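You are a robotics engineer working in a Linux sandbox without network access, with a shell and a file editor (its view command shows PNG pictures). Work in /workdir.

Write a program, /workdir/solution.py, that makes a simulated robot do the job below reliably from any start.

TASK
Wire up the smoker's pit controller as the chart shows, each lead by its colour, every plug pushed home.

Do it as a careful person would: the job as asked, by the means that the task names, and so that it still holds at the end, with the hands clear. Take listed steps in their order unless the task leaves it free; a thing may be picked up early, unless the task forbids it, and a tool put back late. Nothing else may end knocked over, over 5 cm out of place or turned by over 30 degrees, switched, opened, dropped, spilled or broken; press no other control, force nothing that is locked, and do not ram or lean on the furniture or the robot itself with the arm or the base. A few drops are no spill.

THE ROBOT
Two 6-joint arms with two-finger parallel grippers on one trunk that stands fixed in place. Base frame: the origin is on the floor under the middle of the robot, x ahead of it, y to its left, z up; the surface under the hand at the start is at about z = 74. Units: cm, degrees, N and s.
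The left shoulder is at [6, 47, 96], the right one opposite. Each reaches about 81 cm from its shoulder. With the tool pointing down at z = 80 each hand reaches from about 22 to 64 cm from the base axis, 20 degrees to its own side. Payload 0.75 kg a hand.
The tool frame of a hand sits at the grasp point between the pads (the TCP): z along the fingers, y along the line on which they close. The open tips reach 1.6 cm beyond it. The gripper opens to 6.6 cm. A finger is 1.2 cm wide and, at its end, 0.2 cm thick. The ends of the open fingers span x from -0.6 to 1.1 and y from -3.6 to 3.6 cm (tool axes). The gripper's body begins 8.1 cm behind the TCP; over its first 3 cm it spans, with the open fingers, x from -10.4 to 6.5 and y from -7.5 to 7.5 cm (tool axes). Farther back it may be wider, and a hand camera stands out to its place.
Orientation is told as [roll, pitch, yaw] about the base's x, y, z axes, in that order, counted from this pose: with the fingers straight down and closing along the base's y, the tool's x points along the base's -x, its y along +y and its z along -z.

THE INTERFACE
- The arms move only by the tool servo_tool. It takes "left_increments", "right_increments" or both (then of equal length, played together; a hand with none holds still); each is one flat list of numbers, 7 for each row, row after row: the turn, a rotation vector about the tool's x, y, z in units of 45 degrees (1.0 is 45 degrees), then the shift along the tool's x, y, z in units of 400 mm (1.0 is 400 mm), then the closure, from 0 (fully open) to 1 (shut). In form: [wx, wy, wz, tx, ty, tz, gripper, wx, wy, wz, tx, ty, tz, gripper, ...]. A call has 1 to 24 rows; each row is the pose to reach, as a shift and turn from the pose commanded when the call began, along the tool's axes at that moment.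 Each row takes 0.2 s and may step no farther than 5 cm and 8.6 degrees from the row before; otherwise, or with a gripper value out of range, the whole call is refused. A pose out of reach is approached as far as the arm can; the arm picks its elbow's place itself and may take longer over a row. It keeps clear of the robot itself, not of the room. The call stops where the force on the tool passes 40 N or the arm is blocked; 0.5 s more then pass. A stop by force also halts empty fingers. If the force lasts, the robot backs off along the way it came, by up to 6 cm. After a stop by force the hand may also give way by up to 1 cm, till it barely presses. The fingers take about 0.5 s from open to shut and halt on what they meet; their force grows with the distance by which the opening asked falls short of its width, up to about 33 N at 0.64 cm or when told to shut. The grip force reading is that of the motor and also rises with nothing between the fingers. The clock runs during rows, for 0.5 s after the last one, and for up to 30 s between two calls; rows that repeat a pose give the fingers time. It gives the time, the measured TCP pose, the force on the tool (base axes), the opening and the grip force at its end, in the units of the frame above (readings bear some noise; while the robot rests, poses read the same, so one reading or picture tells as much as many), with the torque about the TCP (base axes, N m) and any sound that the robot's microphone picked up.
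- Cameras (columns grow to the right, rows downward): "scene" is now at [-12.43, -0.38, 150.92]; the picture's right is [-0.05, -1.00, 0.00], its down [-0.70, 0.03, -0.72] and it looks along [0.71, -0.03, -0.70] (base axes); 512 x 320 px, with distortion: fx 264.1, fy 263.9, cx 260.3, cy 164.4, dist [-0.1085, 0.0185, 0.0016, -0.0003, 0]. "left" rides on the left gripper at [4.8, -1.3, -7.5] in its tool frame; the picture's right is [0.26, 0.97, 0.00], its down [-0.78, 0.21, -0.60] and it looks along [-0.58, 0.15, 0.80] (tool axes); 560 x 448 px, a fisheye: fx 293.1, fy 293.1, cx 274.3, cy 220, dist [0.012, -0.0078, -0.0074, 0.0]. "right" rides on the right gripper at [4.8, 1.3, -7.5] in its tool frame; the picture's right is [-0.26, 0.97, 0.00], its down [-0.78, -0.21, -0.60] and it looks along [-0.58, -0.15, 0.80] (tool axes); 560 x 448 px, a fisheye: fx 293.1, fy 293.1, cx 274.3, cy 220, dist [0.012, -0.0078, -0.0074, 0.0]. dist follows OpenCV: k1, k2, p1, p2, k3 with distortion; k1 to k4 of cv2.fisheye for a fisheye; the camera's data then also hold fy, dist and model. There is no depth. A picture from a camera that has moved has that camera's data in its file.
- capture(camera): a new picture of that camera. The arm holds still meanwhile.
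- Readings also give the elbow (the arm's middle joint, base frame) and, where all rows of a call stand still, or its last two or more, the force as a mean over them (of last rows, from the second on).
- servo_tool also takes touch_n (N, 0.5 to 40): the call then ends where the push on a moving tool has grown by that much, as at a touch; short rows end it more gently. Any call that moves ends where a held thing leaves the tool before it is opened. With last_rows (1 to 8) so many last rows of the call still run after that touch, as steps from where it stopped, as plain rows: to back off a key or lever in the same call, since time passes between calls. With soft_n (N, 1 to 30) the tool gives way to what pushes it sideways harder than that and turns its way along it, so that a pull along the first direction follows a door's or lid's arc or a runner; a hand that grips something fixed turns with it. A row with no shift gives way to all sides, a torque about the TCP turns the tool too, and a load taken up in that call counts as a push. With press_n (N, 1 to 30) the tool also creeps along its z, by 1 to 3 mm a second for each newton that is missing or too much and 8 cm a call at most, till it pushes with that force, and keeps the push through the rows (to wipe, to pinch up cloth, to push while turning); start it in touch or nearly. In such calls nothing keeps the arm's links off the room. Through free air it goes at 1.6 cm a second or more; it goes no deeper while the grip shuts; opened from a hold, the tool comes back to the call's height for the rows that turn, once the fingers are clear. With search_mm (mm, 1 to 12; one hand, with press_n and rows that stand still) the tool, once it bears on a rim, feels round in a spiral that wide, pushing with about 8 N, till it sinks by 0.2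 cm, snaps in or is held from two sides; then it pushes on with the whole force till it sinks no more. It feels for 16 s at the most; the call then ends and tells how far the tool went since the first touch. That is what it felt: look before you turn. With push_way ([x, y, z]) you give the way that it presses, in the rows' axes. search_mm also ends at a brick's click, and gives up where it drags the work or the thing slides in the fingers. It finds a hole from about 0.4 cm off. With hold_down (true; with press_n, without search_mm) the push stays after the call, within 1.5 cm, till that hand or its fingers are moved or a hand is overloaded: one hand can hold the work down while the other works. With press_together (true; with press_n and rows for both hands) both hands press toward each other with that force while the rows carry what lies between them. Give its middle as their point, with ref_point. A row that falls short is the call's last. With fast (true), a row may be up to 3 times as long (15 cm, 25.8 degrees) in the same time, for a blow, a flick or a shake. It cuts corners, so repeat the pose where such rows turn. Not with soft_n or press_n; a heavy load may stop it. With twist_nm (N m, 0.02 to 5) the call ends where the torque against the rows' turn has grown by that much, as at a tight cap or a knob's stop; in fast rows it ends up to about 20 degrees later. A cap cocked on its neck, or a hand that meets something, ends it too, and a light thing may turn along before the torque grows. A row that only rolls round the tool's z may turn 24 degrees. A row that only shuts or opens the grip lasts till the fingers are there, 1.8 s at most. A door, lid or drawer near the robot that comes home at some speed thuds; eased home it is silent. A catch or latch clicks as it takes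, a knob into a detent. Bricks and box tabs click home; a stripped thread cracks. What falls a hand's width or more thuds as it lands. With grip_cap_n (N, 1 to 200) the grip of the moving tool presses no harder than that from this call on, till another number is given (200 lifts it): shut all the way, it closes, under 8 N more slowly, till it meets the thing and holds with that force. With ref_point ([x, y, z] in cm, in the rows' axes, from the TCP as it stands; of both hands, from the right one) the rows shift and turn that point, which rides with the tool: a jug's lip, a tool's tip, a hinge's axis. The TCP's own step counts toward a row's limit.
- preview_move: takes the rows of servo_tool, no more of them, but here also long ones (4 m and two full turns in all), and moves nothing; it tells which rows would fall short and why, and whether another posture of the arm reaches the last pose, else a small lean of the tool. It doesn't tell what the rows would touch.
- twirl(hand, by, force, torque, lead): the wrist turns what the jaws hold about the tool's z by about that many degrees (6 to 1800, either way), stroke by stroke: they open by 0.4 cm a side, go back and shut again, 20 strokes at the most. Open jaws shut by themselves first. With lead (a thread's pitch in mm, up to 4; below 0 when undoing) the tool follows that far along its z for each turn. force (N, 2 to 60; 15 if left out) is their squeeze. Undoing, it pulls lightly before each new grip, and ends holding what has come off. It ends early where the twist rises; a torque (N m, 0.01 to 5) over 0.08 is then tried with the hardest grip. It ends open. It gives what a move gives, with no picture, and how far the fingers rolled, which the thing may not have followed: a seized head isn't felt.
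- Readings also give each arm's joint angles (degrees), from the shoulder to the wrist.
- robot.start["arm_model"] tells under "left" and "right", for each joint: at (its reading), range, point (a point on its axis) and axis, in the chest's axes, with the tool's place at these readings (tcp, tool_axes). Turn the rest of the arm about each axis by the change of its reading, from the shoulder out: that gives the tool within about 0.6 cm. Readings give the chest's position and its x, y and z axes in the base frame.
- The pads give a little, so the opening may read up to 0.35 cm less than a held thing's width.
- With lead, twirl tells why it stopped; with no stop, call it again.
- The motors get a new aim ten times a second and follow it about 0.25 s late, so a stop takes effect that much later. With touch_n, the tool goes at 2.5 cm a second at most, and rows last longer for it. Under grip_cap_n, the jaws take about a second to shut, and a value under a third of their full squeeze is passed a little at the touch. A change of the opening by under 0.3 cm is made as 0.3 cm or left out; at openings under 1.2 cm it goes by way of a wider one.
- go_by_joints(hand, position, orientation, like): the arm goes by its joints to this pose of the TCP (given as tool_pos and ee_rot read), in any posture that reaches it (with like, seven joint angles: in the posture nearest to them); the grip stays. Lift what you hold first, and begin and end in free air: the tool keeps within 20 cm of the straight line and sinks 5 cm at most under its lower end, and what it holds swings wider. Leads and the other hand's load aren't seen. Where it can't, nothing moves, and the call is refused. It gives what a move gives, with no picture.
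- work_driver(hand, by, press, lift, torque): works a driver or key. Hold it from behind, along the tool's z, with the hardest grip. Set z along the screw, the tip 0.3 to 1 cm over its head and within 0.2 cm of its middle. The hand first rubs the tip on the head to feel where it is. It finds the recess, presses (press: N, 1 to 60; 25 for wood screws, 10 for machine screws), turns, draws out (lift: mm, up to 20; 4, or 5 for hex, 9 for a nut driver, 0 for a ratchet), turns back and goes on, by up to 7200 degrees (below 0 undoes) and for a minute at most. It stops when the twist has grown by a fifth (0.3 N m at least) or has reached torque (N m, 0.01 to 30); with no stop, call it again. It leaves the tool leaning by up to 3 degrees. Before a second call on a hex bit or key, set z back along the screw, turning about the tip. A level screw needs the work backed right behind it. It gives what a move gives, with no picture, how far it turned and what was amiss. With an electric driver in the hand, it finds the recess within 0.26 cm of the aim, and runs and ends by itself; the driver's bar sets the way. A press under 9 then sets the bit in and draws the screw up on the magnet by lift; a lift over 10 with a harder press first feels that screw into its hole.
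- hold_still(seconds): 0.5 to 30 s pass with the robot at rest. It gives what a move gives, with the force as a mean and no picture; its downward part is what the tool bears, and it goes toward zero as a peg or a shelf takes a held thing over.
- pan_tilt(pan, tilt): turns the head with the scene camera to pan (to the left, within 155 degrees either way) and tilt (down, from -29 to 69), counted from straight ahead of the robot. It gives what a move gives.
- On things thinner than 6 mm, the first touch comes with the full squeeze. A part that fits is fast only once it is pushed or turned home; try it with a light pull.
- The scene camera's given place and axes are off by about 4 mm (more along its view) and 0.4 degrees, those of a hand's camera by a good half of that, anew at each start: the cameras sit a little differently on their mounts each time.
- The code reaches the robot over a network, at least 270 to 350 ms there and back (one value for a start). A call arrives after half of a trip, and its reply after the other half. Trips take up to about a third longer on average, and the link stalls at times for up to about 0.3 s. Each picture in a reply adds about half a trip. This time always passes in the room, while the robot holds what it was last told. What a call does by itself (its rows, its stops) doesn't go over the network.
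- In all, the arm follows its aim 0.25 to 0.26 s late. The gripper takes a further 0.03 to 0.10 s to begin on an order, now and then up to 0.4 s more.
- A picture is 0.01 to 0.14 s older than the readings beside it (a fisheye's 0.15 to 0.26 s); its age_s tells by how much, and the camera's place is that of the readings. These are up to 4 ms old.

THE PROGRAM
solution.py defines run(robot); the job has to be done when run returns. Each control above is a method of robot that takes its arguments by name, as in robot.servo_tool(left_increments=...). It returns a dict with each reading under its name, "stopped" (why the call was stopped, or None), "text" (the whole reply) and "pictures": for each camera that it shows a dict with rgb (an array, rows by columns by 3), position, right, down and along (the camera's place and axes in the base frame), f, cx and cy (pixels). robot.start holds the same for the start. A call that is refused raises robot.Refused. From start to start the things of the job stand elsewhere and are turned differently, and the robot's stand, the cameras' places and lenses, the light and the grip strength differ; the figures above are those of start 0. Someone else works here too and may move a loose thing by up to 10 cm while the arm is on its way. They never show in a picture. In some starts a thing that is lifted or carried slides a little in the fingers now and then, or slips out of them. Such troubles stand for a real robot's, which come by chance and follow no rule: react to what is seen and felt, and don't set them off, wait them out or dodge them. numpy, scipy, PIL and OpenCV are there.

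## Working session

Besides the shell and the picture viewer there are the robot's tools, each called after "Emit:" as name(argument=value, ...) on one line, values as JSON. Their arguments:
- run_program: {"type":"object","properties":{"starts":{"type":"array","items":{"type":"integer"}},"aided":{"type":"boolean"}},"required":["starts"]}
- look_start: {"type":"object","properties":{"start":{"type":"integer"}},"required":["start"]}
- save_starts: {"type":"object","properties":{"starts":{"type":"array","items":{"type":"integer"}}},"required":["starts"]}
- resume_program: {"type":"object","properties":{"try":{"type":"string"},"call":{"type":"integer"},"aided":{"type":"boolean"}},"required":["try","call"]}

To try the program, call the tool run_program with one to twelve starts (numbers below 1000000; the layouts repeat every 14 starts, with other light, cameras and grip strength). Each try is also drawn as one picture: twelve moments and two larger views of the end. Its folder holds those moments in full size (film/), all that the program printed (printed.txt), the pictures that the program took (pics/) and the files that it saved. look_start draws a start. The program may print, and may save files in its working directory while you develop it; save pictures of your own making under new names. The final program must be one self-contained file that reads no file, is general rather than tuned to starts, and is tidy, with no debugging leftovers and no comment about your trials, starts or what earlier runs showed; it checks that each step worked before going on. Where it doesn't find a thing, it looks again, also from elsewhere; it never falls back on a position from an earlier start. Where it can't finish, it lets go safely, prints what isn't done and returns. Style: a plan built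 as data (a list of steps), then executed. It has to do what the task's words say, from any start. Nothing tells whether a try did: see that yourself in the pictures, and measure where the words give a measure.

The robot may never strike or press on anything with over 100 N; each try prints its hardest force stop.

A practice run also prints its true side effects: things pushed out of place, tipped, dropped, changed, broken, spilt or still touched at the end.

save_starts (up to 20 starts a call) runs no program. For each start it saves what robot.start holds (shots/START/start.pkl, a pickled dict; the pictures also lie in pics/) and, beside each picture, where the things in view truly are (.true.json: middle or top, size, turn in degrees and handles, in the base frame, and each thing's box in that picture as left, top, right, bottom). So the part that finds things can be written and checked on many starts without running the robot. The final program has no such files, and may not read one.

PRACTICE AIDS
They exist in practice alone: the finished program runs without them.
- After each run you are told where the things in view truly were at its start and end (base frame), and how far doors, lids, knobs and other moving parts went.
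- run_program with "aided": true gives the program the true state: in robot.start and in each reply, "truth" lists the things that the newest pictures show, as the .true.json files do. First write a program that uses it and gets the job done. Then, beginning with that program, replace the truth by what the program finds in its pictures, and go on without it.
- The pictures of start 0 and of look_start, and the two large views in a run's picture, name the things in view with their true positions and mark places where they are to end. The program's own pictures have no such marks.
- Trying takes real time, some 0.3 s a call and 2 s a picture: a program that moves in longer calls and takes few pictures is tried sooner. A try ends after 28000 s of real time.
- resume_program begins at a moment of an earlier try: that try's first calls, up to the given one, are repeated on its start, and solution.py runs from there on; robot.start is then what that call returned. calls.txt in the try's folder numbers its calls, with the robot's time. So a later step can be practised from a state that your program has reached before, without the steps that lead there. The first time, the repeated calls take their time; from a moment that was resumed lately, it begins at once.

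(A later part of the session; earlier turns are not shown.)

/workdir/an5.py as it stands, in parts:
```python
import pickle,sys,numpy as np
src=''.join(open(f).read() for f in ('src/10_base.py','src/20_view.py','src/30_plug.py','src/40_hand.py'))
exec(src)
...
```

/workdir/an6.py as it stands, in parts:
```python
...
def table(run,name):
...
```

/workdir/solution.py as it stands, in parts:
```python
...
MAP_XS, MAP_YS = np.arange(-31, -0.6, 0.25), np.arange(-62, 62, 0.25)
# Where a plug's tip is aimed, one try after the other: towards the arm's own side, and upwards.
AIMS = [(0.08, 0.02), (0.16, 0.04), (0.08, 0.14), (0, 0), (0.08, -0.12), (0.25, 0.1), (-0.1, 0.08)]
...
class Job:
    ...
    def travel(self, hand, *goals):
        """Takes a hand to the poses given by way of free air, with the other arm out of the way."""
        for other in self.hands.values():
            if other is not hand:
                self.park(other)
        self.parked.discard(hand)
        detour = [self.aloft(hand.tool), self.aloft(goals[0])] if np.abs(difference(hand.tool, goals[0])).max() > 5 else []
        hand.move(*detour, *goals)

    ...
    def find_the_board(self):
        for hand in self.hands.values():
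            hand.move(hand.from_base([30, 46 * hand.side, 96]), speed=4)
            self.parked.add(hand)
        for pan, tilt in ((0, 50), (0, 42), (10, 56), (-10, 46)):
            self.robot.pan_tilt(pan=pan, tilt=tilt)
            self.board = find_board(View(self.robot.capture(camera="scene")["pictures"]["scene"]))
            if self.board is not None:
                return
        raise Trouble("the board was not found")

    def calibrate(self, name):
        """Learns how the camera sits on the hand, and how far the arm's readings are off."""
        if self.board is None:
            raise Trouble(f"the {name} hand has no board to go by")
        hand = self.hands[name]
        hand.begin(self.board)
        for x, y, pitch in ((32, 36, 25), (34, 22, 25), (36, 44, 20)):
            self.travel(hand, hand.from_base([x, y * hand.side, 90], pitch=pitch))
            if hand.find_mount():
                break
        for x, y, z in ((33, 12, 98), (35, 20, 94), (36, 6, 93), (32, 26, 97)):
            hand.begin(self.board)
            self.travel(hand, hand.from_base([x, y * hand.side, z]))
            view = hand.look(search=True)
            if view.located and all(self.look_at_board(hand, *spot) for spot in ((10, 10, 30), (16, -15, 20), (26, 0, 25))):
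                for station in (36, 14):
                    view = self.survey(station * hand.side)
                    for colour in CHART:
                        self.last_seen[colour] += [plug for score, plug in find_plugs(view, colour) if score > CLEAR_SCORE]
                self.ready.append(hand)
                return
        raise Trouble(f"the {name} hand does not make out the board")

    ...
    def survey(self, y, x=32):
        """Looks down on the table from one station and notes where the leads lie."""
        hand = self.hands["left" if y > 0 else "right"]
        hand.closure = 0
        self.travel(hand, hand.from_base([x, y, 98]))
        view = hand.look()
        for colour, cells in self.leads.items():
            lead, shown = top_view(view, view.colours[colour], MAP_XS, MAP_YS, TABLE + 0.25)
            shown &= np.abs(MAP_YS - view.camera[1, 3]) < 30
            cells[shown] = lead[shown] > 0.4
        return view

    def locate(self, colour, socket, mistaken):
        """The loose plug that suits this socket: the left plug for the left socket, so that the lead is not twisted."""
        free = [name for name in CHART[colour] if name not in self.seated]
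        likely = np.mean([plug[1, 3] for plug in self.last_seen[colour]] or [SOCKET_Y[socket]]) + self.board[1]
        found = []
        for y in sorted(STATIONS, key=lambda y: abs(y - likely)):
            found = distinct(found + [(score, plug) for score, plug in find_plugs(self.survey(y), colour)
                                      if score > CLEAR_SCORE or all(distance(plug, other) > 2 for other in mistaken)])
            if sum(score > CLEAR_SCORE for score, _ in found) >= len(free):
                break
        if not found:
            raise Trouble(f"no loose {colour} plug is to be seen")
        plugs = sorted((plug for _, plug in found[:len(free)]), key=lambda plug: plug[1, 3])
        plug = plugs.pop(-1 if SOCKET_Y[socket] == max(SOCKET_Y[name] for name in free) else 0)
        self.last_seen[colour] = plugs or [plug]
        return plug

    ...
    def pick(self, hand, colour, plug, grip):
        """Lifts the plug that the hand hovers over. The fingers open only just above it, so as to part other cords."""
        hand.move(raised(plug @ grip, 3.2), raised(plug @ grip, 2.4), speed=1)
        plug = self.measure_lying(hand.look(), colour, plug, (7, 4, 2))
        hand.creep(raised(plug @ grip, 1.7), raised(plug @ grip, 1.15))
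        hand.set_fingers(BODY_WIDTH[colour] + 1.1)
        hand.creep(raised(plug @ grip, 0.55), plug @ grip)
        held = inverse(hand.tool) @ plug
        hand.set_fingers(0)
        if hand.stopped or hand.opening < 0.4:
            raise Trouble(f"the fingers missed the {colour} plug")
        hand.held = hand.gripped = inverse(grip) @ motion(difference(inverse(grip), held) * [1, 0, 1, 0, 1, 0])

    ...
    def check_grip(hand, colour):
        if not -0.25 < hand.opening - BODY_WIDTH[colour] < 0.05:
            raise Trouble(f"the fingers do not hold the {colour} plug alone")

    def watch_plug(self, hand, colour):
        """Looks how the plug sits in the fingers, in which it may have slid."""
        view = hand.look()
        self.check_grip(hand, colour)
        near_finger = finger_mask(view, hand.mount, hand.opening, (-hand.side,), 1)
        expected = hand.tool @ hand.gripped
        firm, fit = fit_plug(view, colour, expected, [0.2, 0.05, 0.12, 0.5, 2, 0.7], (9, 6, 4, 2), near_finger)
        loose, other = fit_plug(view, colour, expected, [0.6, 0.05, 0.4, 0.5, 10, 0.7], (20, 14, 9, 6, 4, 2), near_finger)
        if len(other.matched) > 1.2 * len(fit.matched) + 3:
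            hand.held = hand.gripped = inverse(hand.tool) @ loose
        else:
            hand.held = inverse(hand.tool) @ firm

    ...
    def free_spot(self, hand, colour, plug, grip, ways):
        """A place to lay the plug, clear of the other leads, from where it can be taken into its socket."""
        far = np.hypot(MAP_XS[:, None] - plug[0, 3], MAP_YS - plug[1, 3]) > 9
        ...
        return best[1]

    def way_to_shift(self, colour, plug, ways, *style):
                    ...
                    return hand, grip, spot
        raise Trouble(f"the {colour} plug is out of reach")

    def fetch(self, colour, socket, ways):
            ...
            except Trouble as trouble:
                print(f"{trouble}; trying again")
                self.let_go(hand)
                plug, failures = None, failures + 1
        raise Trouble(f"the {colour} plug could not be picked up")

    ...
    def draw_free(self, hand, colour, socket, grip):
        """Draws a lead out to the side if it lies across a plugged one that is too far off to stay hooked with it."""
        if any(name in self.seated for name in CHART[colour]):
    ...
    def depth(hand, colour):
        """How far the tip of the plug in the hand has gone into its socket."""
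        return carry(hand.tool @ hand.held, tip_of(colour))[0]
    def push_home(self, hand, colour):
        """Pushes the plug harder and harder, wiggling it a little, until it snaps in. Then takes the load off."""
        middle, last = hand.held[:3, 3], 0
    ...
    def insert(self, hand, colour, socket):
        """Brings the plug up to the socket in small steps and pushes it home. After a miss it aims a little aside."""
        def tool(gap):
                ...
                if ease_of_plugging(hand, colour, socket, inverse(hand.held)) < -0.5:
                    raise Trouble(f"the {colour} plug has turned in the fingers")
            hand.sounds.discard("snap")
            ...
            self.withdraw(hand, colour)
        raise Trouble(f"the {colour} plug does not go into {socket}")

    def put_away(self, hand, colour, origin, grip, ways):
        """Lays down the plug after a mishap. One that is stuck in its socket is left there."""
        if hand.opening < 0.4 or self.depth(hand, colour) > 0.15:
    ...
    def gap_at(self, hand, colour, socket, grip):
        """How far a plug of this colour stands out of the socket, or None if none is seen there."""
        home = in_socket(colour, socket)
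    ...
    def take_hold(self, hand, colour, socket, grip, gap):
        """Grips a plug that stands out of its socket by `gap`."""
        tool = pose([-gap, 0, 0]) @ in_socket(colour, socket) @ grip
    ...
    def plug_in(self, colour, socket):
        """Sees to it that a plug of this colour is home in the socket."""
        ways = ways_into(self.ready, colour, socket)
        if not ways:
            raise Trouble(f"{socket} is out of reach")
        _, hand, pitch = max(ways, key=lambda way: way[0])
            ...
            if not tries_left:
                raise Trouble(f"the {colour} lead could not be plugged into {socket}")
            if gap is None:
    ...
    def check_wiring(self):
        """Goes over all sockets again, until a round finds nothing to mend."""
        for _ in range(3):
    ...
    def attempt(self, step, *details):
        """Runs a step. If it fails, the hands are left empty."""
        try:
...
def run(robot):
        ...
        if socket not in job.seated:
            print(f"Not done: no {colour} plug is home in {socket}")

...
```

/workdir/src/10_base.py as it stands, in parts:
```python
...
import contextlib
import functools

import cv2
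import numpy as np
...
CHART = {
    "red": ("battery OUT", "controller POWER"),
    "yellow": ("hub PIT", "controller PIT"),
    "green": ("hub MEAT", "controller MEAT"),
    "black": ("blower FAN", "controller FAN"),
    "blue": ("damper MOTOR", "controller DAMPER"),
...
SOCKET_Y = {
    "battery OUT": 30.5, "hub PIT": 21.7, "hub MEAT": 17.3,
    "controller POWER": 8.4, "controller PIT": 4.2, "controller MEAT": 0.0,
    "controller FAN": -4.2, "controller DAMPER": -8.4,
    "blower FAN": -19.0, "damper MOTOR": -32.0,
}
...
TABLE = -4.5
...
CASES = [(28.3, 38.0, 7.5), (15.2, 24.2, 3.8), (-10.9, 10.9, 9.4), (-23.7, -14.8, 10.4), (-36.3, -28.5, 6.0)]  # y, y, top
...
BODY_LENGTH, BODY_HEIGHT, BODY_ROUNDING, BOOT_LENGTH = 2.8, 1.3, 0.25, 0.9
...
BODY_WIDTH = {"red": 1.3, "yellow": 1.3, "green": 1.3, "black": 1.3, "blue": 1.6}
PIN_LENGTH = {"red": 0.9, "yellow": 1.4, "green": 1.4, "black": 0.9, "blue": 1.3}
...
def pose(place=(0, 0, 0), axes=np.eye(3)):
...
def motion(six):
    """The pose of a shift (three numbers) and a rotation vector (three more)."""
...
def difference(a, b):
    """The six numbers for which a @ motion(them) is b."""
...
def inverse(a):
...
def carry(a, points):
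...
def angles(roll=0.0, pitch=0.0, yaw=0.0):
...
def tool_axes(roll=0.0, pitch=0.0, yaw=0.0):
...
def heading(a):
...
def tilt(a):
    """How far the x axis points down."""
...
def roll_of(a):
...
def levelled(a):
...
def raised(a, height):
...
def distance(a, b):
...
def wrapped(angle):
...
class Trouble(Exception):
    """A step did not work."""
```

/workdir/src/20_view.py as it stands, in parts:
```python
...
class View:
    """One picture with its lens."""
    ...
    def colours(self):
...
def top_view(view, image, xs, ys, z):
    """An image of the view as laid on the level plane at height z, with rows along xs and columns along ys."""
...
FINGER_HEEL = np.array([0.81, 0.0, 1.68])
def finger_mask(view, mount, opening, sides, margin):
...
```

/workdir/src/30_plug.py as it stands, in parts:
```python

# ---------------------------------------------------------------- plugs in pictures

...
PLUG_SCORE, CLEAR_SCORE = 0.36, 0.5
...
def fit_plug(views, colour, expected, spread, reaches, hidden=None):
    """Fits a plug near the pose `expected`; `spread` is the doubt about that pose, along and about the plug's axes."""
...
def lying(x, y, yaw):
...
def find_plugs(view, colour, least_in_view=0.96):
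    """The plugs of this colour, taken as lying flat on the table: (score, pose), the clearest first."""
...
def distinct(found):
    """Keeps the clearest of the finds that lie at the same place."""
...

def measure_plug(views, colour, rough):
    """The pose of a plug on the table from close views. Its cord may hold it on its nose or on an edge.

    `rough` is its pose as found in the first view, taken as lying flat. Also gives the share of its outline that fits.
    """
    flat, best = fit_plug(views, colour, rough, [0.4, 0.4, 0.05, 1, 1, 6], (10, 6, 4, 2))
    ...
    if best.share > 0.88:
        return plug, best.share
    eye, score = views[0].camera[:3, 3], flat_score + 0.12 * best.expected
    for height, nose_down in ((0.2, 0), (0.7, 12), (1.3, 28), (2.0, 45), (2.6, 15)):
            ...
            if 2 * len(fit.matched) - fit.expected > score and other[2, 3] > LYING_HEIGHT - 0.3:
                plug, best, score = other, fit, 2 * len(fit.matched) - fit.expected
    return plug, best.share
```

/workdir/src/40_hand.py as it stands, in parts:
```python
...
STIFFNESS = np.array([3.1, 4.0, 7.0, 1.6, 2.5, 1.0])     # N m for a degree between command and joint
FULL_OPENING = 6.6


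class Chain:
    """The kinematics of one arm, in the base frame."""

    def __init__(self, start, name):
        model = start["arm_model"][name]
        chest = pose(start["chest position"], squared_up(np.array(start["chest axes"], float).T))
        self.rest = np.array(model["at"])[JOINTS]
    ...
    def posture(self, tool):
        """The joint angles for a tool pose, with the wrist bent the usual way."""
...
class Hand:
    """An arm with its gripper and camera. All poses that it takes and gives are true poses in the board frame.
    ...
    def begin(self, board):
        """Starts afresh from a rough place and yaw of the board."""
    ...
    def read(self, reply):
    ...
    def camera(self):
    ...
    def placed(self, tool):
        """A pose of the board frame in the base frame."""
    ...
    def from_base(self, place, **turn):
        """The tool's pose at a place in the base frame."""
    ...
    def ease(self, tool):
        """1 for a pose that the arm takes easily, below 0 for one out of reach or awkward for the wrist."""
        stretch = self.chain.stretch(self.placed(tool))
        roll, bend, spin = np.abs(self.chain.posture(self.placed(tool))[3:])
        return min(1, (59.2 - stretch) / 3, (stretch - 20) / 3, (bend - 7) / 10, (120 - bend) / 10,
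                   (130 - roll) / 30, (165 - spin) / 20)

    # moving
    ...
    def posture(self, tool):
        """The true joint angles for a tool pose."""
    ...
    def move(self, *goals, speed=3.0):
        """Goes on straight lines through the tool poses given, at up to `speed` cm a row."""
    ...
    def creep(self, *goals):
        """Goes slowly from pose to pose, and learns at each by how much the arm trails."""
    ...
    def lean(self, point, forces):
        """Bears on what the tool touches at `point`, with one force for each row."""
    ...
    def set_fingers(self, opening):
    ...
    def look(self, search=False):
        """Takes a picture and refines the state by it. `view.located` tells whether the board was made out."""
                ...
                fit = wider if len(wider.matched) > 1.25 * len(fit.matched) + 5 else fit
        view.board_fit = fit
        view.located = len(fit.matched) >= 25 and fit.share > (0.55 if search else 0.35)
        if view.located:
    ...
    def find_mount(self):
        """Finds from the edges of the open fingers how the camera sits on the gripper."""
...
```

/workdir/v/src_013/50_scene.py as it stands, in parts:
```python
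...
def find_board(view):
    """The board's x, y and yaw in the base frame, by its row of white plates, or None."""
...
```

```bash
cd /workdir && cp -r src v/src_pre014 && python3 - <<'EOF'
import re
# ---- 40_hand: platform clearance, gripper points
p='src/40_hand.py';s=open(p).read()
s=s.replace('''FULL_OPENING = 6.6

''','''FULL_OPENING = 6.6
# Outermost points of the gripper in the tool's frame, with room to spare.
GRIPPER = np.array([[x, y, -7.7] for x in (-10.8, -8, -5.5, -3) for y in (-2.5, 2.5)]
                   + [[x, y, -7.7] for x in (-3, 3) for y in (-7.9, -5, 5, 7.9)]
                   + [[6.9, y, -6.9] for y in (-3, 3)]
                   + [[-0.4 + 0.355 * (z - 1.6), y, z] for y in (-1.6, 1.6) for z in (1.3, -0.5, -2, -3.5, -5, -6.5)])
PLATFORM_FRONT, PLATFORM_TOP, TABLE_EDGE = 19, 86, 23     # in the base frame

''')
s=s.replace('''        """1 for a pose that the arm takes easily, below 0 for one out of reach or awkward for the wrist."""
        stretch = self.chain.stretch(self.placed(tool))
        roll, bend, spin = np.abs(self.chain.posture(self.placed(tool))[3:])
        return min(1, (59.2 - stretch) / 3, (stretch - 20) / 3, (bend - 7) / 10, (120 - bend) / 10,
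                   (130 - roll) / 30, (165 - spin) / 20)
''','''        """1 for a pose that the arm takes easily, below 0 for one out of reach, awkward or on the robot's platform."""
        tool = self.placed(tool)
        stretch = self.chain.stretch(tool)
        roll, bend, spin = np.abs(self.chain.posture(tool)[3:])
        x, _, z = carry(tool, GRIPPER).T
        return min(1, (59.2 - stretch) / 3, (stretch - 20) / 3, (bend - 7) / 10, (120 - bend) / 10, (130 - roll) / 30,
                   (165 - spin) / 20, np.maximum(x - PLATFORM_FRONT, z - PLATFORM_TOP).min())
''')
s=s.replace("        view.board_fit = fit\n","")
open(p,'w').write(s)
EOF
cat > src/55_grip.py <<'EOF'

# ---------------------------------------------------------------- ways to hold a plug

PITCHES = range(14, 43, 4)
HOVER = pose([-2.4, 0, -4])     # from the tool's pose at a plug to the one from which that plug is measured
PLUGGED_LENGTH = BODY_LENGTH + BOOT_LENGTH

# Where along a plug it is gripped, how high over the table the fingers then end, and how thick the part is.
Hold = collections.namedtuple("Hold", "along height thickness")
Way = collections.namedtuple("Way", "ease hand pitch")


def holds_on(colour):
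    """The usual hold on a plug, and others for when that one fails: the last ones are on its boot and its cord."""
    width = BODY_WIDTH[colour]
    return [Hold(0, 0.4, width), Hold(0.4, 0.7, width), Hold(-0.7, 0.5, width), Hold(-1.5, 0.35, 1), Hold(-2.8, 0.2, 0.5)]


@functools.cache
def grip_pose(pitch, turn=0, height=0.4):
    """The tool's pose in the frame of a lying plug: its fingers lean back by `pitch` and end `height` over the table."""
    axes = tool_axes(pitch=-pitch)
    heel = np.array([-0.35, 0, height - BODY_HEIGHT / 2])
    return pose(axes=angles(yaw=turn)) @ pose(heel - axes @ FINGER_HEEL, axes)


def squared(colour, plug):
    """The frame by which a plug is gripped. It follows the plug's roll only in part: shutting the fingers does the rest."""
    period = 90 if BODY_WIDTH[colour] == BODY_HEIGHT else 180
    roll = (roll_of(plug) + period / 2) % period - period / 2
    return pose(plug[:3, 3], angles(np.clip(roll, -18, 18), tilt(plug), heading(plug)))


def flat(plug):
    return lying(*plug[:2, 3], heading(plug))


def over_table(tool):
    """The tool's pose, raised if its open fingers would touch the table."""
    lowest = carry(tool, FINGER_HEEL + [[x, y, 0] for x in (-1, 0) for y in (-1.3, 1.3)])[:, 2].min()
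    return raised(tool, max(0, TABLE + 0.2 - lowest))


def tip_of(colour):
    return np.array([BODY_LENGTH / 2 + PIN_LENGTH[colour], 0, 0])


def before_socket(colour, socket, gap, offset=(0, 0)):
    """The pose of a plug whose tip is `gap` short of the socket's plate."""
    return pose([-gap, SOCKET_Y[socket] + offset[0], offset[1]] - tip_of(colour))


def in_socket(colour, socket):
    return before_socket(colour, socket, -PIN_LENGTH[colour])


def ease_at(hand, tool, plugged=(), slack=0.0):
    """The arm's ease in a pose, unless the gripper would meet the table, a case or the plug in one of these sockets."""
    x, y, z = carry(tool, GRIPPER).T
    blocks = [(0, *case) for case in CASES]
    blocks += [(-PLUGGED_LENGTH - 0.3, SOCKET_Y[name] - 1.2, SOCKET_Y[name] + 1.2, 1) for name in plugged]
    if z[GRIPPER[:, 2] < -6].min() < TABLE + 1 or any(
            ((x > front + slack) & (y > low - 0.5) & (y < high + 0.5) & (z < top - slack)).any()
            for front, low, high, top in blocks):
        return -9
    return hand.ease(tool)


def ease_of_plugging(hand, colour, socket, grip, slack=0.0):
    return min(ease_at(hand, in_socket(colour, socket) @ grip, slack=slack), hand.ease(before_socket(colour, socket, 4) @ grip))


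def ways_into(hands, colour, socket):
    """The ways in which a plug can be brought into this socket."""
    eases = [(ease_of_plugging(hand, colour, socket, grip_pose(pitch)), hand, pitch) for hand in hands for pitch in PITCHES]
    return [Way(ease - 0.02 * abs(pitch - 30), hand, pitch) for ease, hand, pitch in eases if ease > 0]


def aloft(tool):
    """The nearest pose to this one from which the gripper can move sideways freely."""
    back = min(0, -8 - tool[0, 3])
    x, _, z = carry(tool, GRIPPER).T
    return pose([back, 0, max(0, 5 - tool[2, 3], *(11 - z[x + back > -1.5]))]) @ tool
EOF
cat > src/60_job.py <<'EOF'


# ---------------------------------------------------------------- the job

STATIONS = (36, 20, 7, -7, -20, -36)
MAP_XS, MAP_YS = np.arange(-31, -0.6, 0.25), np.arange(-62, 62, 0.25)
# Where a plug's tip is aimed, one try after the other: towards the arm's own side, and upwards.
AIMS = [(0.08, 0.02), (0.16, 0.04), (0.08, 0.14), (0, 0), (0.08, -0.12), (0.25, 0.1), (-0.1, 0.08)]
# The pushes in N, each with the depth that the tip must have reached for it.
PUSHES = [(8, -1), (14, 0.12), (19, 0.3), (24, 0.4), (29, 0.4), (36, 0.4)]
HOME_GAP = 0.3
LEAD_REACH = 37     # how far a plug may be taken from the boot of its lead's other plug
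TRAIL = pose([-6, 0, 3])     # from where a plug is brought to a spot on the table


class Job:
    def __init__(self, robot):
        self.robot = robot
        self.hands = {name: Hand(robot, name) for name in ("left", "right")}
        self.parked, self.ready = set(), []
        self.board = None
        self.seated, self.handled = set(), []
        self.last_seen = {colour: [] for colour in CHART}
        self.leads = {colour: np.zeros((len(MAP_XS), len(MAP_YS)), bool) for colour in CHART}

    # getting about

    def travel(self, hand, *goals):
        """Takes a hand to the poses given by way of free air, with the other arm out of the way."""
        for other in self.hands.values():
            if other is not hand:
                self.park(other)
        self.parked.discard(hand)
        detour = [aloft(hand.tool), aloft(goals[0])] if np.abs(difference(hand.tool, goals[0])).max() > 8 else []
        hand.move(*detour, *goals)

    def park(self, hand):
        if hand not in self.parked:
            hand.move(aloft(hand.tool), hand.from_base([30, 46 * hand.side, 96]), speed=4)
            self.parked.add(hand)

    def anchors(self, colour):
        """Where the lead's cord leaves those of its plugs that are home."""
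        return [np.array([-PLUGGED_LENGTH, SOCKET_Y[name], 0]) for name in CHART[colour] if name in self.seated]

    def overhead(self, hand, colour, tool):
        """The tool's pose raised as far as the arm and the lead allow, so that the cord does not sweep the table."""
        for height in (16, 13, 10, 7, 5):
            place = np.r_[tool[:2, 3], height]
            for anchor in self.anchors(colour):
                way = place[:2] - anchor[:2]
                place[:2] = anchor[:2] + way * min(1, np.sqrt(LEAD_REACH ** 2 - height ** 2) / np.linalg.norm(way))
            lifted = aloft(pose(place, tool[:3, :3]))
            if hand.ease(lifted) > 0.1:
                break
        return lifted

    def bring(self, hand, colour, behind, goal):
        """Carries a plug high over the other leads, and comes down behind the goal so that the cord trails."""
        hand.move(self.overhead(hand, colour, hand.tool), self.overhead(hand, colour, behind), behind, speed=2)
        hand.move(goal, speed=1.5)

    # finding things

    def find_the_board(self):
        for hand in self.hands.values():
            hand.move(hand.from_base([30, 46 * hand.side, 96]), speed=4)
            self.parked.add(hand)
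        for pan, down in ((0, 50), (0, 42), (10, 56), (-10, 46)):
            self.robot.pan_tilt(pan=pan, tilt=down)
            self.board = find_board(View(self.robot.capture(camera="scene")["pictures"]["scene"]))
            if self.board is not None:
                return
        raise Trouble("the board was not found")

    def calibrate(self, name):
        """Learns how the camera sits on the hand, and how far the arm's readings are off."""
        if self.board is None:
            raise Trouble(f"the {name} hand has no board to go by")
        hand = self.hands[name]
        hand.begin(self.board)
        for x, y, pitch in ((32, 36, 25), (34, 22, 25), (36, 44, 20)):
            self.travel(hand, hand.from_base([x, y * hand.side, 90], pitch=pitch))
            if hand.find_mount():
                break
        for x, y, z in ((33, 12, 98), (35, 20, 94), (36, 6, 93), (32, 26, 97)):
            hand.begin(self.board)
            self.travel(hand, hand.from_base([x, y * hand.side, z]))
            view = hand.look(search=True)
            if view.located and all(self.look_at_board(hand, *spot) for spot in ((10, 10, 30), (16, -15, 20), (26, 0, 25))):
                for station in (36, 14):
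                    view = self.survey(station * hand.side)
                    for colour in CHART:
                        self.last_seen[colour] += [plug for score, plug in find_plugs(view, colour) if score > CLEAR_SCORE]
                self.ready.append(hand)
                return
        raise Trouble(f"the {name} hand does not make out the board")

    @staticmethod
    def look_at_board(hand, y, yaw, pitch):
        hand.move(pose([-13, y * hand.side, 6], tool_axes(pitch=-pitch, yaw=yaw * hand.side)))
        return hand.look().located or hand.look(search=True).located

    def survey(self, y, x=32):
        """Looks down on the table from one station and notes where the leads lie."""
        hand = self.hands["left" if y > 0 else "right"]
        hand.closure = 0
        self.travel(hand, hand.from_base([x, y, 98]))
        view = hand.look()
        for colour, cells in self.leads.items():
            lead, shown = top_view(view, view.colours[colour], MAP_XS, MAP_YS, TABLE + 0.25)
            shown &= np.abs(MAP_YS - view.camera[1, 3]) < 30
            cells[shown] = lead[shown] > 0.4
        return view

    def likely_y(self, colour):
        return np.mean([plug[1, 3] for plug in self.last_seen[colour]] or [SOCKET_Y[name] for name in CHART[colour]])

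    def locate(self, colour, socket, mistaken):
        """The loose plug that suits this socket: the left plug for the left socket, so that the lead is not twisted."""
        free = [name for name in CHART[colour] if name not in self.seated]
        likely, found = self.likely_y(colour) + self.board[1], []
        for y in sorted(STATIONS, key=lambda y: abs(y - likely)):
            found = distinct(found + [(score, plug) for score, plug in find_plugs(self.survey(y), colour)
                                      if score > CLEAR_SCORE or all(distance(plug, other) > 2 for other in mistaken)])
            if sum(score > CLEAR_SCORE for score, _ in found) >= len(free):
                break
        if not found:
            raise Trouble(f"no loose {colour} plug is to be seen")
        plugs = sorted((plug for _, plug in found[:len(free)]), key=lambda plug: plug[1, 3])
        plug = plugs.pop(-1 if SOCKET_Y[socket] == max(SOCKET_Y[name] for name in free) else 0)
        self.last_seen[colour] = plugs or [plug]
        return plug

    def examine(self, hand, colour, plug, tool):
        """Measures a plug from two places over it, with the fingers shut. Gives None if there is none."""
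        hand.closure = 1
        above = tool @ HOVER
        self.travel(hand, max((raised(above @ pose([0, y, 0]), 1) for y in (5 * hand.side, -5 * hand.side)),
                              key=lambda aside: ease_at(hand, aside, self.seated)))
        side_view = hand.look()
        hand.move(above, speed=1.5)
        views = [hand.look(), side_view]
        for views in (views, views[::-1]):
            near = [other for _, other in find_plugs(views[0], colour, 0.75) if distance(other, plug) < 6]
            if near:
                return squared(colour, measure_plug(views, colour, min(near, key=lambda other: distance(other, plug))))
        return None

    # choosing how to take a plug

    def ease_of_picking(self, hand, tool):
        return min(ease_at(hand, tool, self.seated), hand.ease(tool @ HOVER))

    def best_way(self, ways, plug, favoured=None):
        """Of the ways into a socket, the best one that can also pick this plug up, rated for both. Or None."""
        rated = []
        for ease, hand, pitch in ways:
            pick = self.ease_of_picking(hand, plug @ grip_pose(pitch))
            if pick > 0:
                rated.append(Way(min(pick, 0.6) + min(ease, 0.6) + 0.1 * (pick + ease) + 0.5 * (hand is favoured), hand, pitch))
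        return max(rated, key=lambda way: way.ease, default=None)

    def free_spot(self, hand, colour, plug, grip, ways):
        """A place to lay the plug, clear of the other leads, from where it can be taken into its socket."""
        far = np.hypot(MAP_XS[:, None] - plug[0, 3], MAP_YS - plug[1, 3]) > 9
        others = np.any([cells & (far | (name != colour)) for name, cells in self.leads.items()], 0)
        room = cv2.distanceTransform((~others).astype(np.uint8), cv2.DIST_L2, 3) * 0.25
        rows, columns = np.nonzero(self.leads[colour] & far)
        rest = np.array([MAP_XS[rows].mean(), MAP_YS[columns].mean()]) if len(rows) > 20 else plug[:2, 3]
        spots = []
        for x, y, yaw in itertools.product(np.arange(-22, -8, 1.5), np.arange(-40, 40.1, 1.5), (-40, -20, 0, 20, 40)):
            spot = lying(x, y, yaw)
            if distance(spot, plug) > 4 and all(np.linalg.norm(spot[:3, 3] - end) < LEAD_REACH - 3 for end in self.anchors(colour)):
                cells = (carry(spot, np.outer(np.arange(-4, 4), [1, 0, 0]))[:, :2] - [MAP_XS[0], MAP_YS[0]]) / 0.25
                clear = min((room[tuple(cells.astype(int).T)] + [1.5, 1, 0, 0, 0, 0, 0, 0]).min(), 3)
                bend = abs(wrapped(np.degrees(np.arctan2(y - rest[1], x - rest[0])) - yaw))
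                spots.append((clear - 0.03 * distance(spot, plug) - 0.012 * bend, spot))
        best = (-np.inf, None)
        for worth, spot in sorted(spots, key=lambda pair: -pair[0]):
            if worth + 2.8 < best[0]:
                break
            if ease_at(hand, spot @ grip, self.seated) > 0 and ease_at(hand, spot @ TRAIL @ grip) > 0:
                way = self.best_way(ways, spot)
                if way and worth + 2 * way.ease > best[0]:
                    best = (worth + 2 * way.ease, spot)
        return best[1]

    def choose(self, colour, plug, ways, failures, favoured=None):
        """The hand, the tool's pose and the hold for taking up a plug, and the spot to lay it if it lies awkwardly."""
        holds = holds_on(colour)
        way = None if failures else self.best_way(ways, plug, favoured)
        if way:
            return way.hand, plug @ grip_pose(way.pitch), holds[0], None
        for index in range(failures, failures + len(holds)):
            hold, options = holds[index % len(holds)], []
            for hand, pitch, turn in itertools.product(self.ready, range(2, 43, 4), (0, 180)):
                tool = levelled(plug @ pose([hold.along, 0, 0])) @ grip_pose(pitch, turn, hold.height)
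                ease = self.ease_of_picking(hand, tool)
                if ease > 0:
                    options.append((min(ease, 0.7) + 0.5 * (hand is favoured) - 0.01 * abs(pitch - 26) - turn / 180, hand, tool))
            for _, hand, tool in sorted(options, key=lambda option: -option[0])[:12]:
                spot = self.free_spot(hand, colour, plug, inverse(flat(plug)) @ tool, ways)
                if spot is not None:
                    return hand, tool, hold, spot
        raise Trouble(f"the {colour} plug is out of reach")

    # handling a plug

    def pick(self, hand, colour, plug, tool, hold):
        """Grips a plug from above. The fingers open only just over it, so as to part other cords."""
        rear = 1.5 * abs(plug[2, 0])
        if np.abs(difference(hand.tool, tool @ HOVER)).max() > 8:
            self.travel(hand, tool @ HOVER)
        hand.move(raised(tool, 3.2 + rear), raised(tool, 2.4 + rear), speed=1)
        seen, fit = fit_plug([hand.look()], colour, plug, [0.3, 0.3, 0.05, 1, 1, 5], (9, 6, 4, 2))
        if fit.share > 0.3:
            plug, tool = seen, seen @ inverse(plug) @ tool
        meant, tool = inverse(tool) @ plug, over_table(tool)
        hand.creep(raised(tool, 1.7 + rear), raised(tool, 1.15 + rear))
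        hand.set_fingers(hold.thickness + 1.1)
        hand.creep(*(raised(tool, height) for height in np.arange(0, 1 + rear, 0.55)[::-1]))
        held = meant @ motion(difference(meant, inverse(hand.tool) @ plug) * [1, 0, 1, 0, 1, 0])
        hand.set_fingers(0)
        if hand.stopped or hand.opening < 0.15:
            raise Trouble(f"the fingers missed the {colour} plug")
        hand.held = hand.gripped = held

    @staticmethod
    def check_grip(hand, colour):
        if not -0.25 < hand.opening - BODY_WIDTH[colour] < 0.05:
            raise Trouble(f"the fingers do not hold the {colour} plug alone")

    def watch_plug(self, hand, colour):
        """Looks how the plug sits in the fingers, in which it may have slid."""
        view = hand.look()
        self.check_grip(hand, colour)
        near_finger = finger_mask(view, hand.mount, hand.opening, (-hand.side,), 1)
        expected = hand.tool @ hand.gripped
        firm, fit = fit_plug([view], colour, expected, [0.2, 0.05, 0.12, 0.5, 2, 0.7], (9, 6, 4, 2), near_finger)
        loose, other = fit_plug([view], colour, expected, [0.6, 0.05, 0.4, 0.5, 10, 0.7], (20, 14, 9, 6, 4, 2), near_finger)
        if len(other.matched) > 1.2 * len(fit.matched) + 3:
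            hand.held = hand.gripped = inverse(hand.tool) @ loose
        else:
            hand.held = inverse(hand.tool) @ firm

    def lay_down(self, hand, colour, spot, grip):
        self.bring(hand, colour, spot @ TRAIL @ grip, raised(spot, 1.2) @ grip)
        hand.creep(raised(spot, 0.2) @ grip)
        self.let_go(hand)

    @staticmethod
    def let_go(hand):
        hand.set_fingers(max(hand.opening + 1.2, 2.4))
        hand.held = None
        hand.move(hand.tool @ pose([0, 0, -5]), speed=1.5)

    def fetch(self, colour, socket, ways):
        """Takes up the plug for a socket. One that lies awkwardly is first laid elsewhere. Gives the hand and the origin."""
        plug, mistaken, failures = None, [], 0
        for _ in range(10):
            expected = self.locate(colour, socket, mistaken) if plug is None else plug
            examiner, tool, _, _ = self.choose(colour, expected, ways, failures)
            plug = self.examine(examiner, colour, expected, tool)
            if plug is None:
                mistaken.append(expected)
                continue
            hand, tool, hold, spot = self.choose(colour, plug, ways, failures, examiner)
            if hand is not examiner:
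                continue
            try:
                self.pick(hand, colour, plug, tool, hold)
                if spot is None:
                    self.check_grip(hand, colour)
                hand.move(flat(plug) @ pose([-1.5, 0, 4]) @ inverse(flat(plug)) @ hand.tool, speed=1.5)
                if spot is None:
                    return hand, flat(plug)
                self.lay_down(hand, colour, spot, inverse(flat(plug)) @ tool)
                plug, failures = spot, 0
            except Trouble as trouble:
                print(f"{trouble}; trying again")
                self.let_go(hand)
                plug, failures = None, failures + 1
        raise Trouble(f"the {colour} plug could not be picked up")

    # plugging in

    def draw_free(self, hand, colour):
        """Draws a lead out to the side if it lies across a plugged one that is too far off to stay hooked with it."""
        for other, ends in CHART.items():
            apart = sum(SOCKET_Y[name] for name in CHART[colour]) - sum(SOCKET_Y[name] for name in ends)
            near = cv2.dilate(self.leads[other].astype(np.uint8), np.ones((11, 11), np.uint8))
            if self.seated.issuperset(ends) and apart * hand.side > 50 and (near & self.leads[colour]).sum() > 3:
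                x, grip = max(-20, TABLE_EDGE + 10 - self.board[0]), inverse(hand.held)
                hand.move(self.overhead(hand, colour, hand.tool), speed=2)
                hand.move(*(pose([x, y * hand.side, 14], angles(yaw=30 * hand.side)) @ grip for y in (26, 50)), speed=1.3)
                self.last_seen[colour] = [lying(x, 8 * hand.side, 0)]
                return

    @staticmethod
    def depth(hand, colour):
        """How far the tip of the plug in the hand has gone into its socket."""
        return carry(hand.tool @ hand.held, tip_of(colour))[0]

    def push_home(self, hand, colour):
        """Pushes the plug harder and harder, wiggling it a little, until it snaps in. Then takes the load off."""
        middle, last, deepest = hand.held[:3, 3], 0, self.depth(hand, colour)
        sway = [(5 * np.sin(turn), 5 * np.cos(turn)) for turn in np.radians(np.arange(0, 360, 45))]
        for push, least_depth in PUSHES:
            if "snap" in hand.sounds or deepest < least_depth:
                break
            ramp = [(force, 0, 0) for force in np.linspace(last, push, 4)[1:]]
            hand.lean(middle, ramp + [(push, *side) for side in sway] + [(push, 0, 0)] * 2)
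            last, deepest = 0 if hand.stopped else push, self.depth(hand, colour)
        hand.lean(middle, [(0.5 * last, 0, 0)] + [(-2, 0, 0)] * 3)
        return "snap" in hand.sounds

    def withdraw(self, hand, colour):
        hand.move(pose([-1.5 - self.depth(hand, colour), 0, 0]) @ hand.tool, speed=0.6)

    def insert(self, hand, colour, socket):
        """Brings the plug up to the socket in small steps and pushes it home. After a miss it aims a little aside."""
        def tool(gap):
            return before_socket(colour, socket, gap, (outwards * hand.side, upwards)) @ inverse(hand.held)

        for outwards, upwards in AIMS:
            hand.move(tool(3.2), speed=1.5)
            for gaps in ((2.5,), (1.8, 1.25)):
                hand.creep(*map(tool, gaps))
                self.watch_plug(hand, colour)
                if ease_of_plugging(hand, colour, socket, inverse(hand.held), slack=0.4) < -0.5:
                    raise Trouble(f"the {colour} plug has turned in the fingers")
            hand.sounds.discard("snap")
            hand.creep(*map(tool, (0.9, 0.6, 0.35, 0.12, -0.25)))
            if self.push_home(hand, colour):
                return
            self.withdraw(hand, colour)
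        raise Trouble(f"the {colour} plug does not go into {socket}")

    def put_away(self, hand, colour, origin, ways):
        """Lays down the plug after a mishap. One that is stuck in its socket is left there."""
        if hand.opening < 0.15 or self.depth(hand, colour) > 0.15:
            self.let_go(hand)
        else:
            grip = inverse(hand.gripped)
            spot = self.free_spot(hand, colour, origin, grip, ways)
            self.lay_down(hand, colour, origin if spot is None else spot, grip)

    def gap_at(self, hand, colour, socket, grip):
        """How far a plug of this colour stands out of the socket, or None if none is seen there."""
        home = in_socket(colour, socket)
        hand.closure = 1 - (BODY_WIDTH[colour] + 1.2) / FULL_OPENING
        for shift in ([0, 0, -5], [0, 2 * hand.side, -8], [0, -2 * hand.side, -8]):
            self.travel(hand, home @ grip @ pose(shift))
            view = hand.look()
            plug, fit = max((fit_plug([view], colour, pose([-out, 0, 0]) @ home, spread, (9, 6, 4, 2)) for out, spread in
                             ((0, [0.4, 0.03, 0.03, 10, 1, 1]), (0.8, [0.4, 0.05, 0.06, 10, 2, 2]))),
                            key=lambda result: len(result[1].matched))
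            if view.located and fit.share > 0.4 and fit.expected > 15:
                return home[0, 3] - plug[0, 3]
        return None

    @staticmethod
    def take_hold(hand, colour, socket, grip, gap):
        """Grips a plug that stands out of its socket by `gap`."""
        tool = pose([-gap, 0, 0]) @ in_socket(colour, socket) @ grip
        hand.move(tool @ pose([0, 0, -4]), speed=1.5)
        hand.creep(*(tool @ pose([0, 0, -back]) for back in (3, 2, 1.2, 0.5, 0)))
        hand.set_fingers(0)
        hand.held = hand.gripped = inverse(grip)
        hand.sounds.discard("snap")

    def plug_in(self, colour, socket):
        """Sees to it that a plug of this colour is home in the socket."""
        ways = ways_into(self.ready, colour, socket)
        if not ways:
            raise Trouble(f"{socket} is out of reach")
        best = max(ways, key=lambda way: way.ease)
        hand, grip = best.hand, grip_pose(best.pitch)
        for tries_left in range(5, -1, -1):
            gap = self.gap_at(hand, colour, socket, grip) if socket in self.handled else None
            if gap is not None and gap < HOME_GAP:
                self.seated.add(socket)
                return
            self.seated.discard(socket)
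            if not tries_left:
                raise Trouble(f"the {colour} lead could not be plugged into {socket}")
            if gap is None:
                hand, origin = self.fetch(colour, socket, ways)
                grip = grip_pose(max((way for way in ways if way.hand is hand), key=lambda way: way.ease).pitch)
            else:
                origin = lying(-12, SOCKET_Y[socket], 0)
                self.take_hold(hand, colour, socket, grip, gap)
            self.handled.append(socket)
            try:
                if gap is None:
                    if not self.anchors(colour):
                        self.draw_free(hand, colour)
                    self.bring(hand, colour, *(before_socket(colour, socket, away, (0, up)) @ inverse(hand.held)
                                               for away, up in ((11, 2), (4.5, 1))))
                    self.insert(hand, colour, socket)
                elif not self.push_home(hand, colour):
                    self.withdraw(hand, colour)
                    self.insert(hand, colour, socket)
                self.let_go(hand)
            except Trouble as trouble:
                print(f"{trouble}; trying again")
                self.put_away(hand, colour, origin, ways)

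    def wire(self, colour):
        """Plugs in both ends of a lead, first the one that has farther to go."""
        for socket in sorted(CHART[colour], key=lambda name: -abs(SOCKET_Y[name] - self.likely_y(colour))):
            self.attempt(Job.plug_in, colour, socket)

    def check_wiring(self):
        """Goes over all sockets again, until a round finds nothing to mend."""
        for _ in range(3):
            count = len(self.handled)
            for colour, socket in sorted(WIRING, key=lambda pair: SOCKET_Y[pair[1]]):
                self.attempt(Job.plug_in, colour, socket)
            if len(self.handled) == count:
                return

    def rest(self):
        for hand in self.hands.values():
            self.park(hand)

    def attempt(self, step, *details):
        """Runs a step. If it fails, the hands are left empty."""
        try:
            step(self, *details)
        except (Trouble, self.robot.Refused) as trouble:
            print(trouble)
            for hand in self.hands.values():
                if hand.held is not None:
                    with contextlib.suppress(Trouble, self.robot.Refused):
                        self.let_go(hand)


WIRING = [(colour, socket) for colour, sockets in CHART.items() for socket in sockets]
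PLAN = [
    (Job.find_the_board,),
    (Job.calibrate, "left"),
    (Job.calibrate, "right"),
    (Job.wire, "blue"),
    (Job.wire, "red"),
    (Job.wire, "green"),
    (Job.wire, "yellow"),
    (Job.wire, "black"),
    (Job.check_wiring,),
    (Job.rest,),
]


def run(robot):
    job = Job(robot)
    for step, *details in PLAN:
        job.attempt(step, *details)
    for colour, socket in WIRING:
        if socket not in job.seated:
            print(f"Not done: no {colour} plug is home in {socket}")
EOF
python3 - <<'EOF'
p='/workdir/src/10_base.py';s=open(p).read()
s=s.replace("import functools\n","import functools\nimport itertools\n");open(p,'w').write(s)
p='/workdir/src/30_plug.py';s=open(p).read()
s=s.replace('''    `rough` is its pose as found in the first view, taken as lying flat. Also gives the share of its outline that fits.
''','''    `rough` is its pose as found in the first view, taken as lying flat.
''').replace("        return plug, best.share\n","        return plug\n").replace("    return plug, best.share","    return plug")
s=s.replace("plug, best, score = other, fit, 2 * len(fit.matched) - fit.expected","plug, score = other, 2 * len(fit.matched) - fit.expected")
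open(p,'w').write(s)
print(s[s.index('def measure_plug'):])
EOF
```

```text
def measure_plug(views, colour, rough):
    """The pose of a plug on the table from close views. Its cord may hold it on its nose or on an edge.

    `rough` is its pose as found in the first view, taken as lying flat.
    """
    flat, best = fit_plug(views, colour, rough, [0.4, 0.4, 0.05, 1, 1, 6], (10, 6, 4, 2))
    plug, flat_score = lying(*flat[:2, 3], heading(flat)), 2 * len(best.matched) - best.expected
    if best.share > 0.88:
        return plug
    eye, score = views[0].camera[:3, 3], flat_score + 0.12 * best.expected
    for height, nose_down in ((0.2, 0), (0.7, 12), (1.3, 28), (2.0, 45), (2.6, 15)):
        middle = rough[:3, 3] + (eye - rough[:3, 3]) * height / (eye[2] - LYING_HEIGHT)
        for roll, turn in ((0, 0), (45, 0), (0, 40), (0, -40), (0, 180)):
            guess = pose(middle, angles(roll, nose_down, heading(rough) + turn))
            other, fit = fit_plug(views, colour, guess, [0.6, 0.5, 0.5, 20, 12, 20], (14, 9, 6, 4, 2))
            if 2 * len(fit.matched) - fit.expected > score and other[2, 3] > LYING_HEIGHT - 0.3:
                plug, score = other, 2 * len(fit.matched) - fit.expected
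    return plug
```

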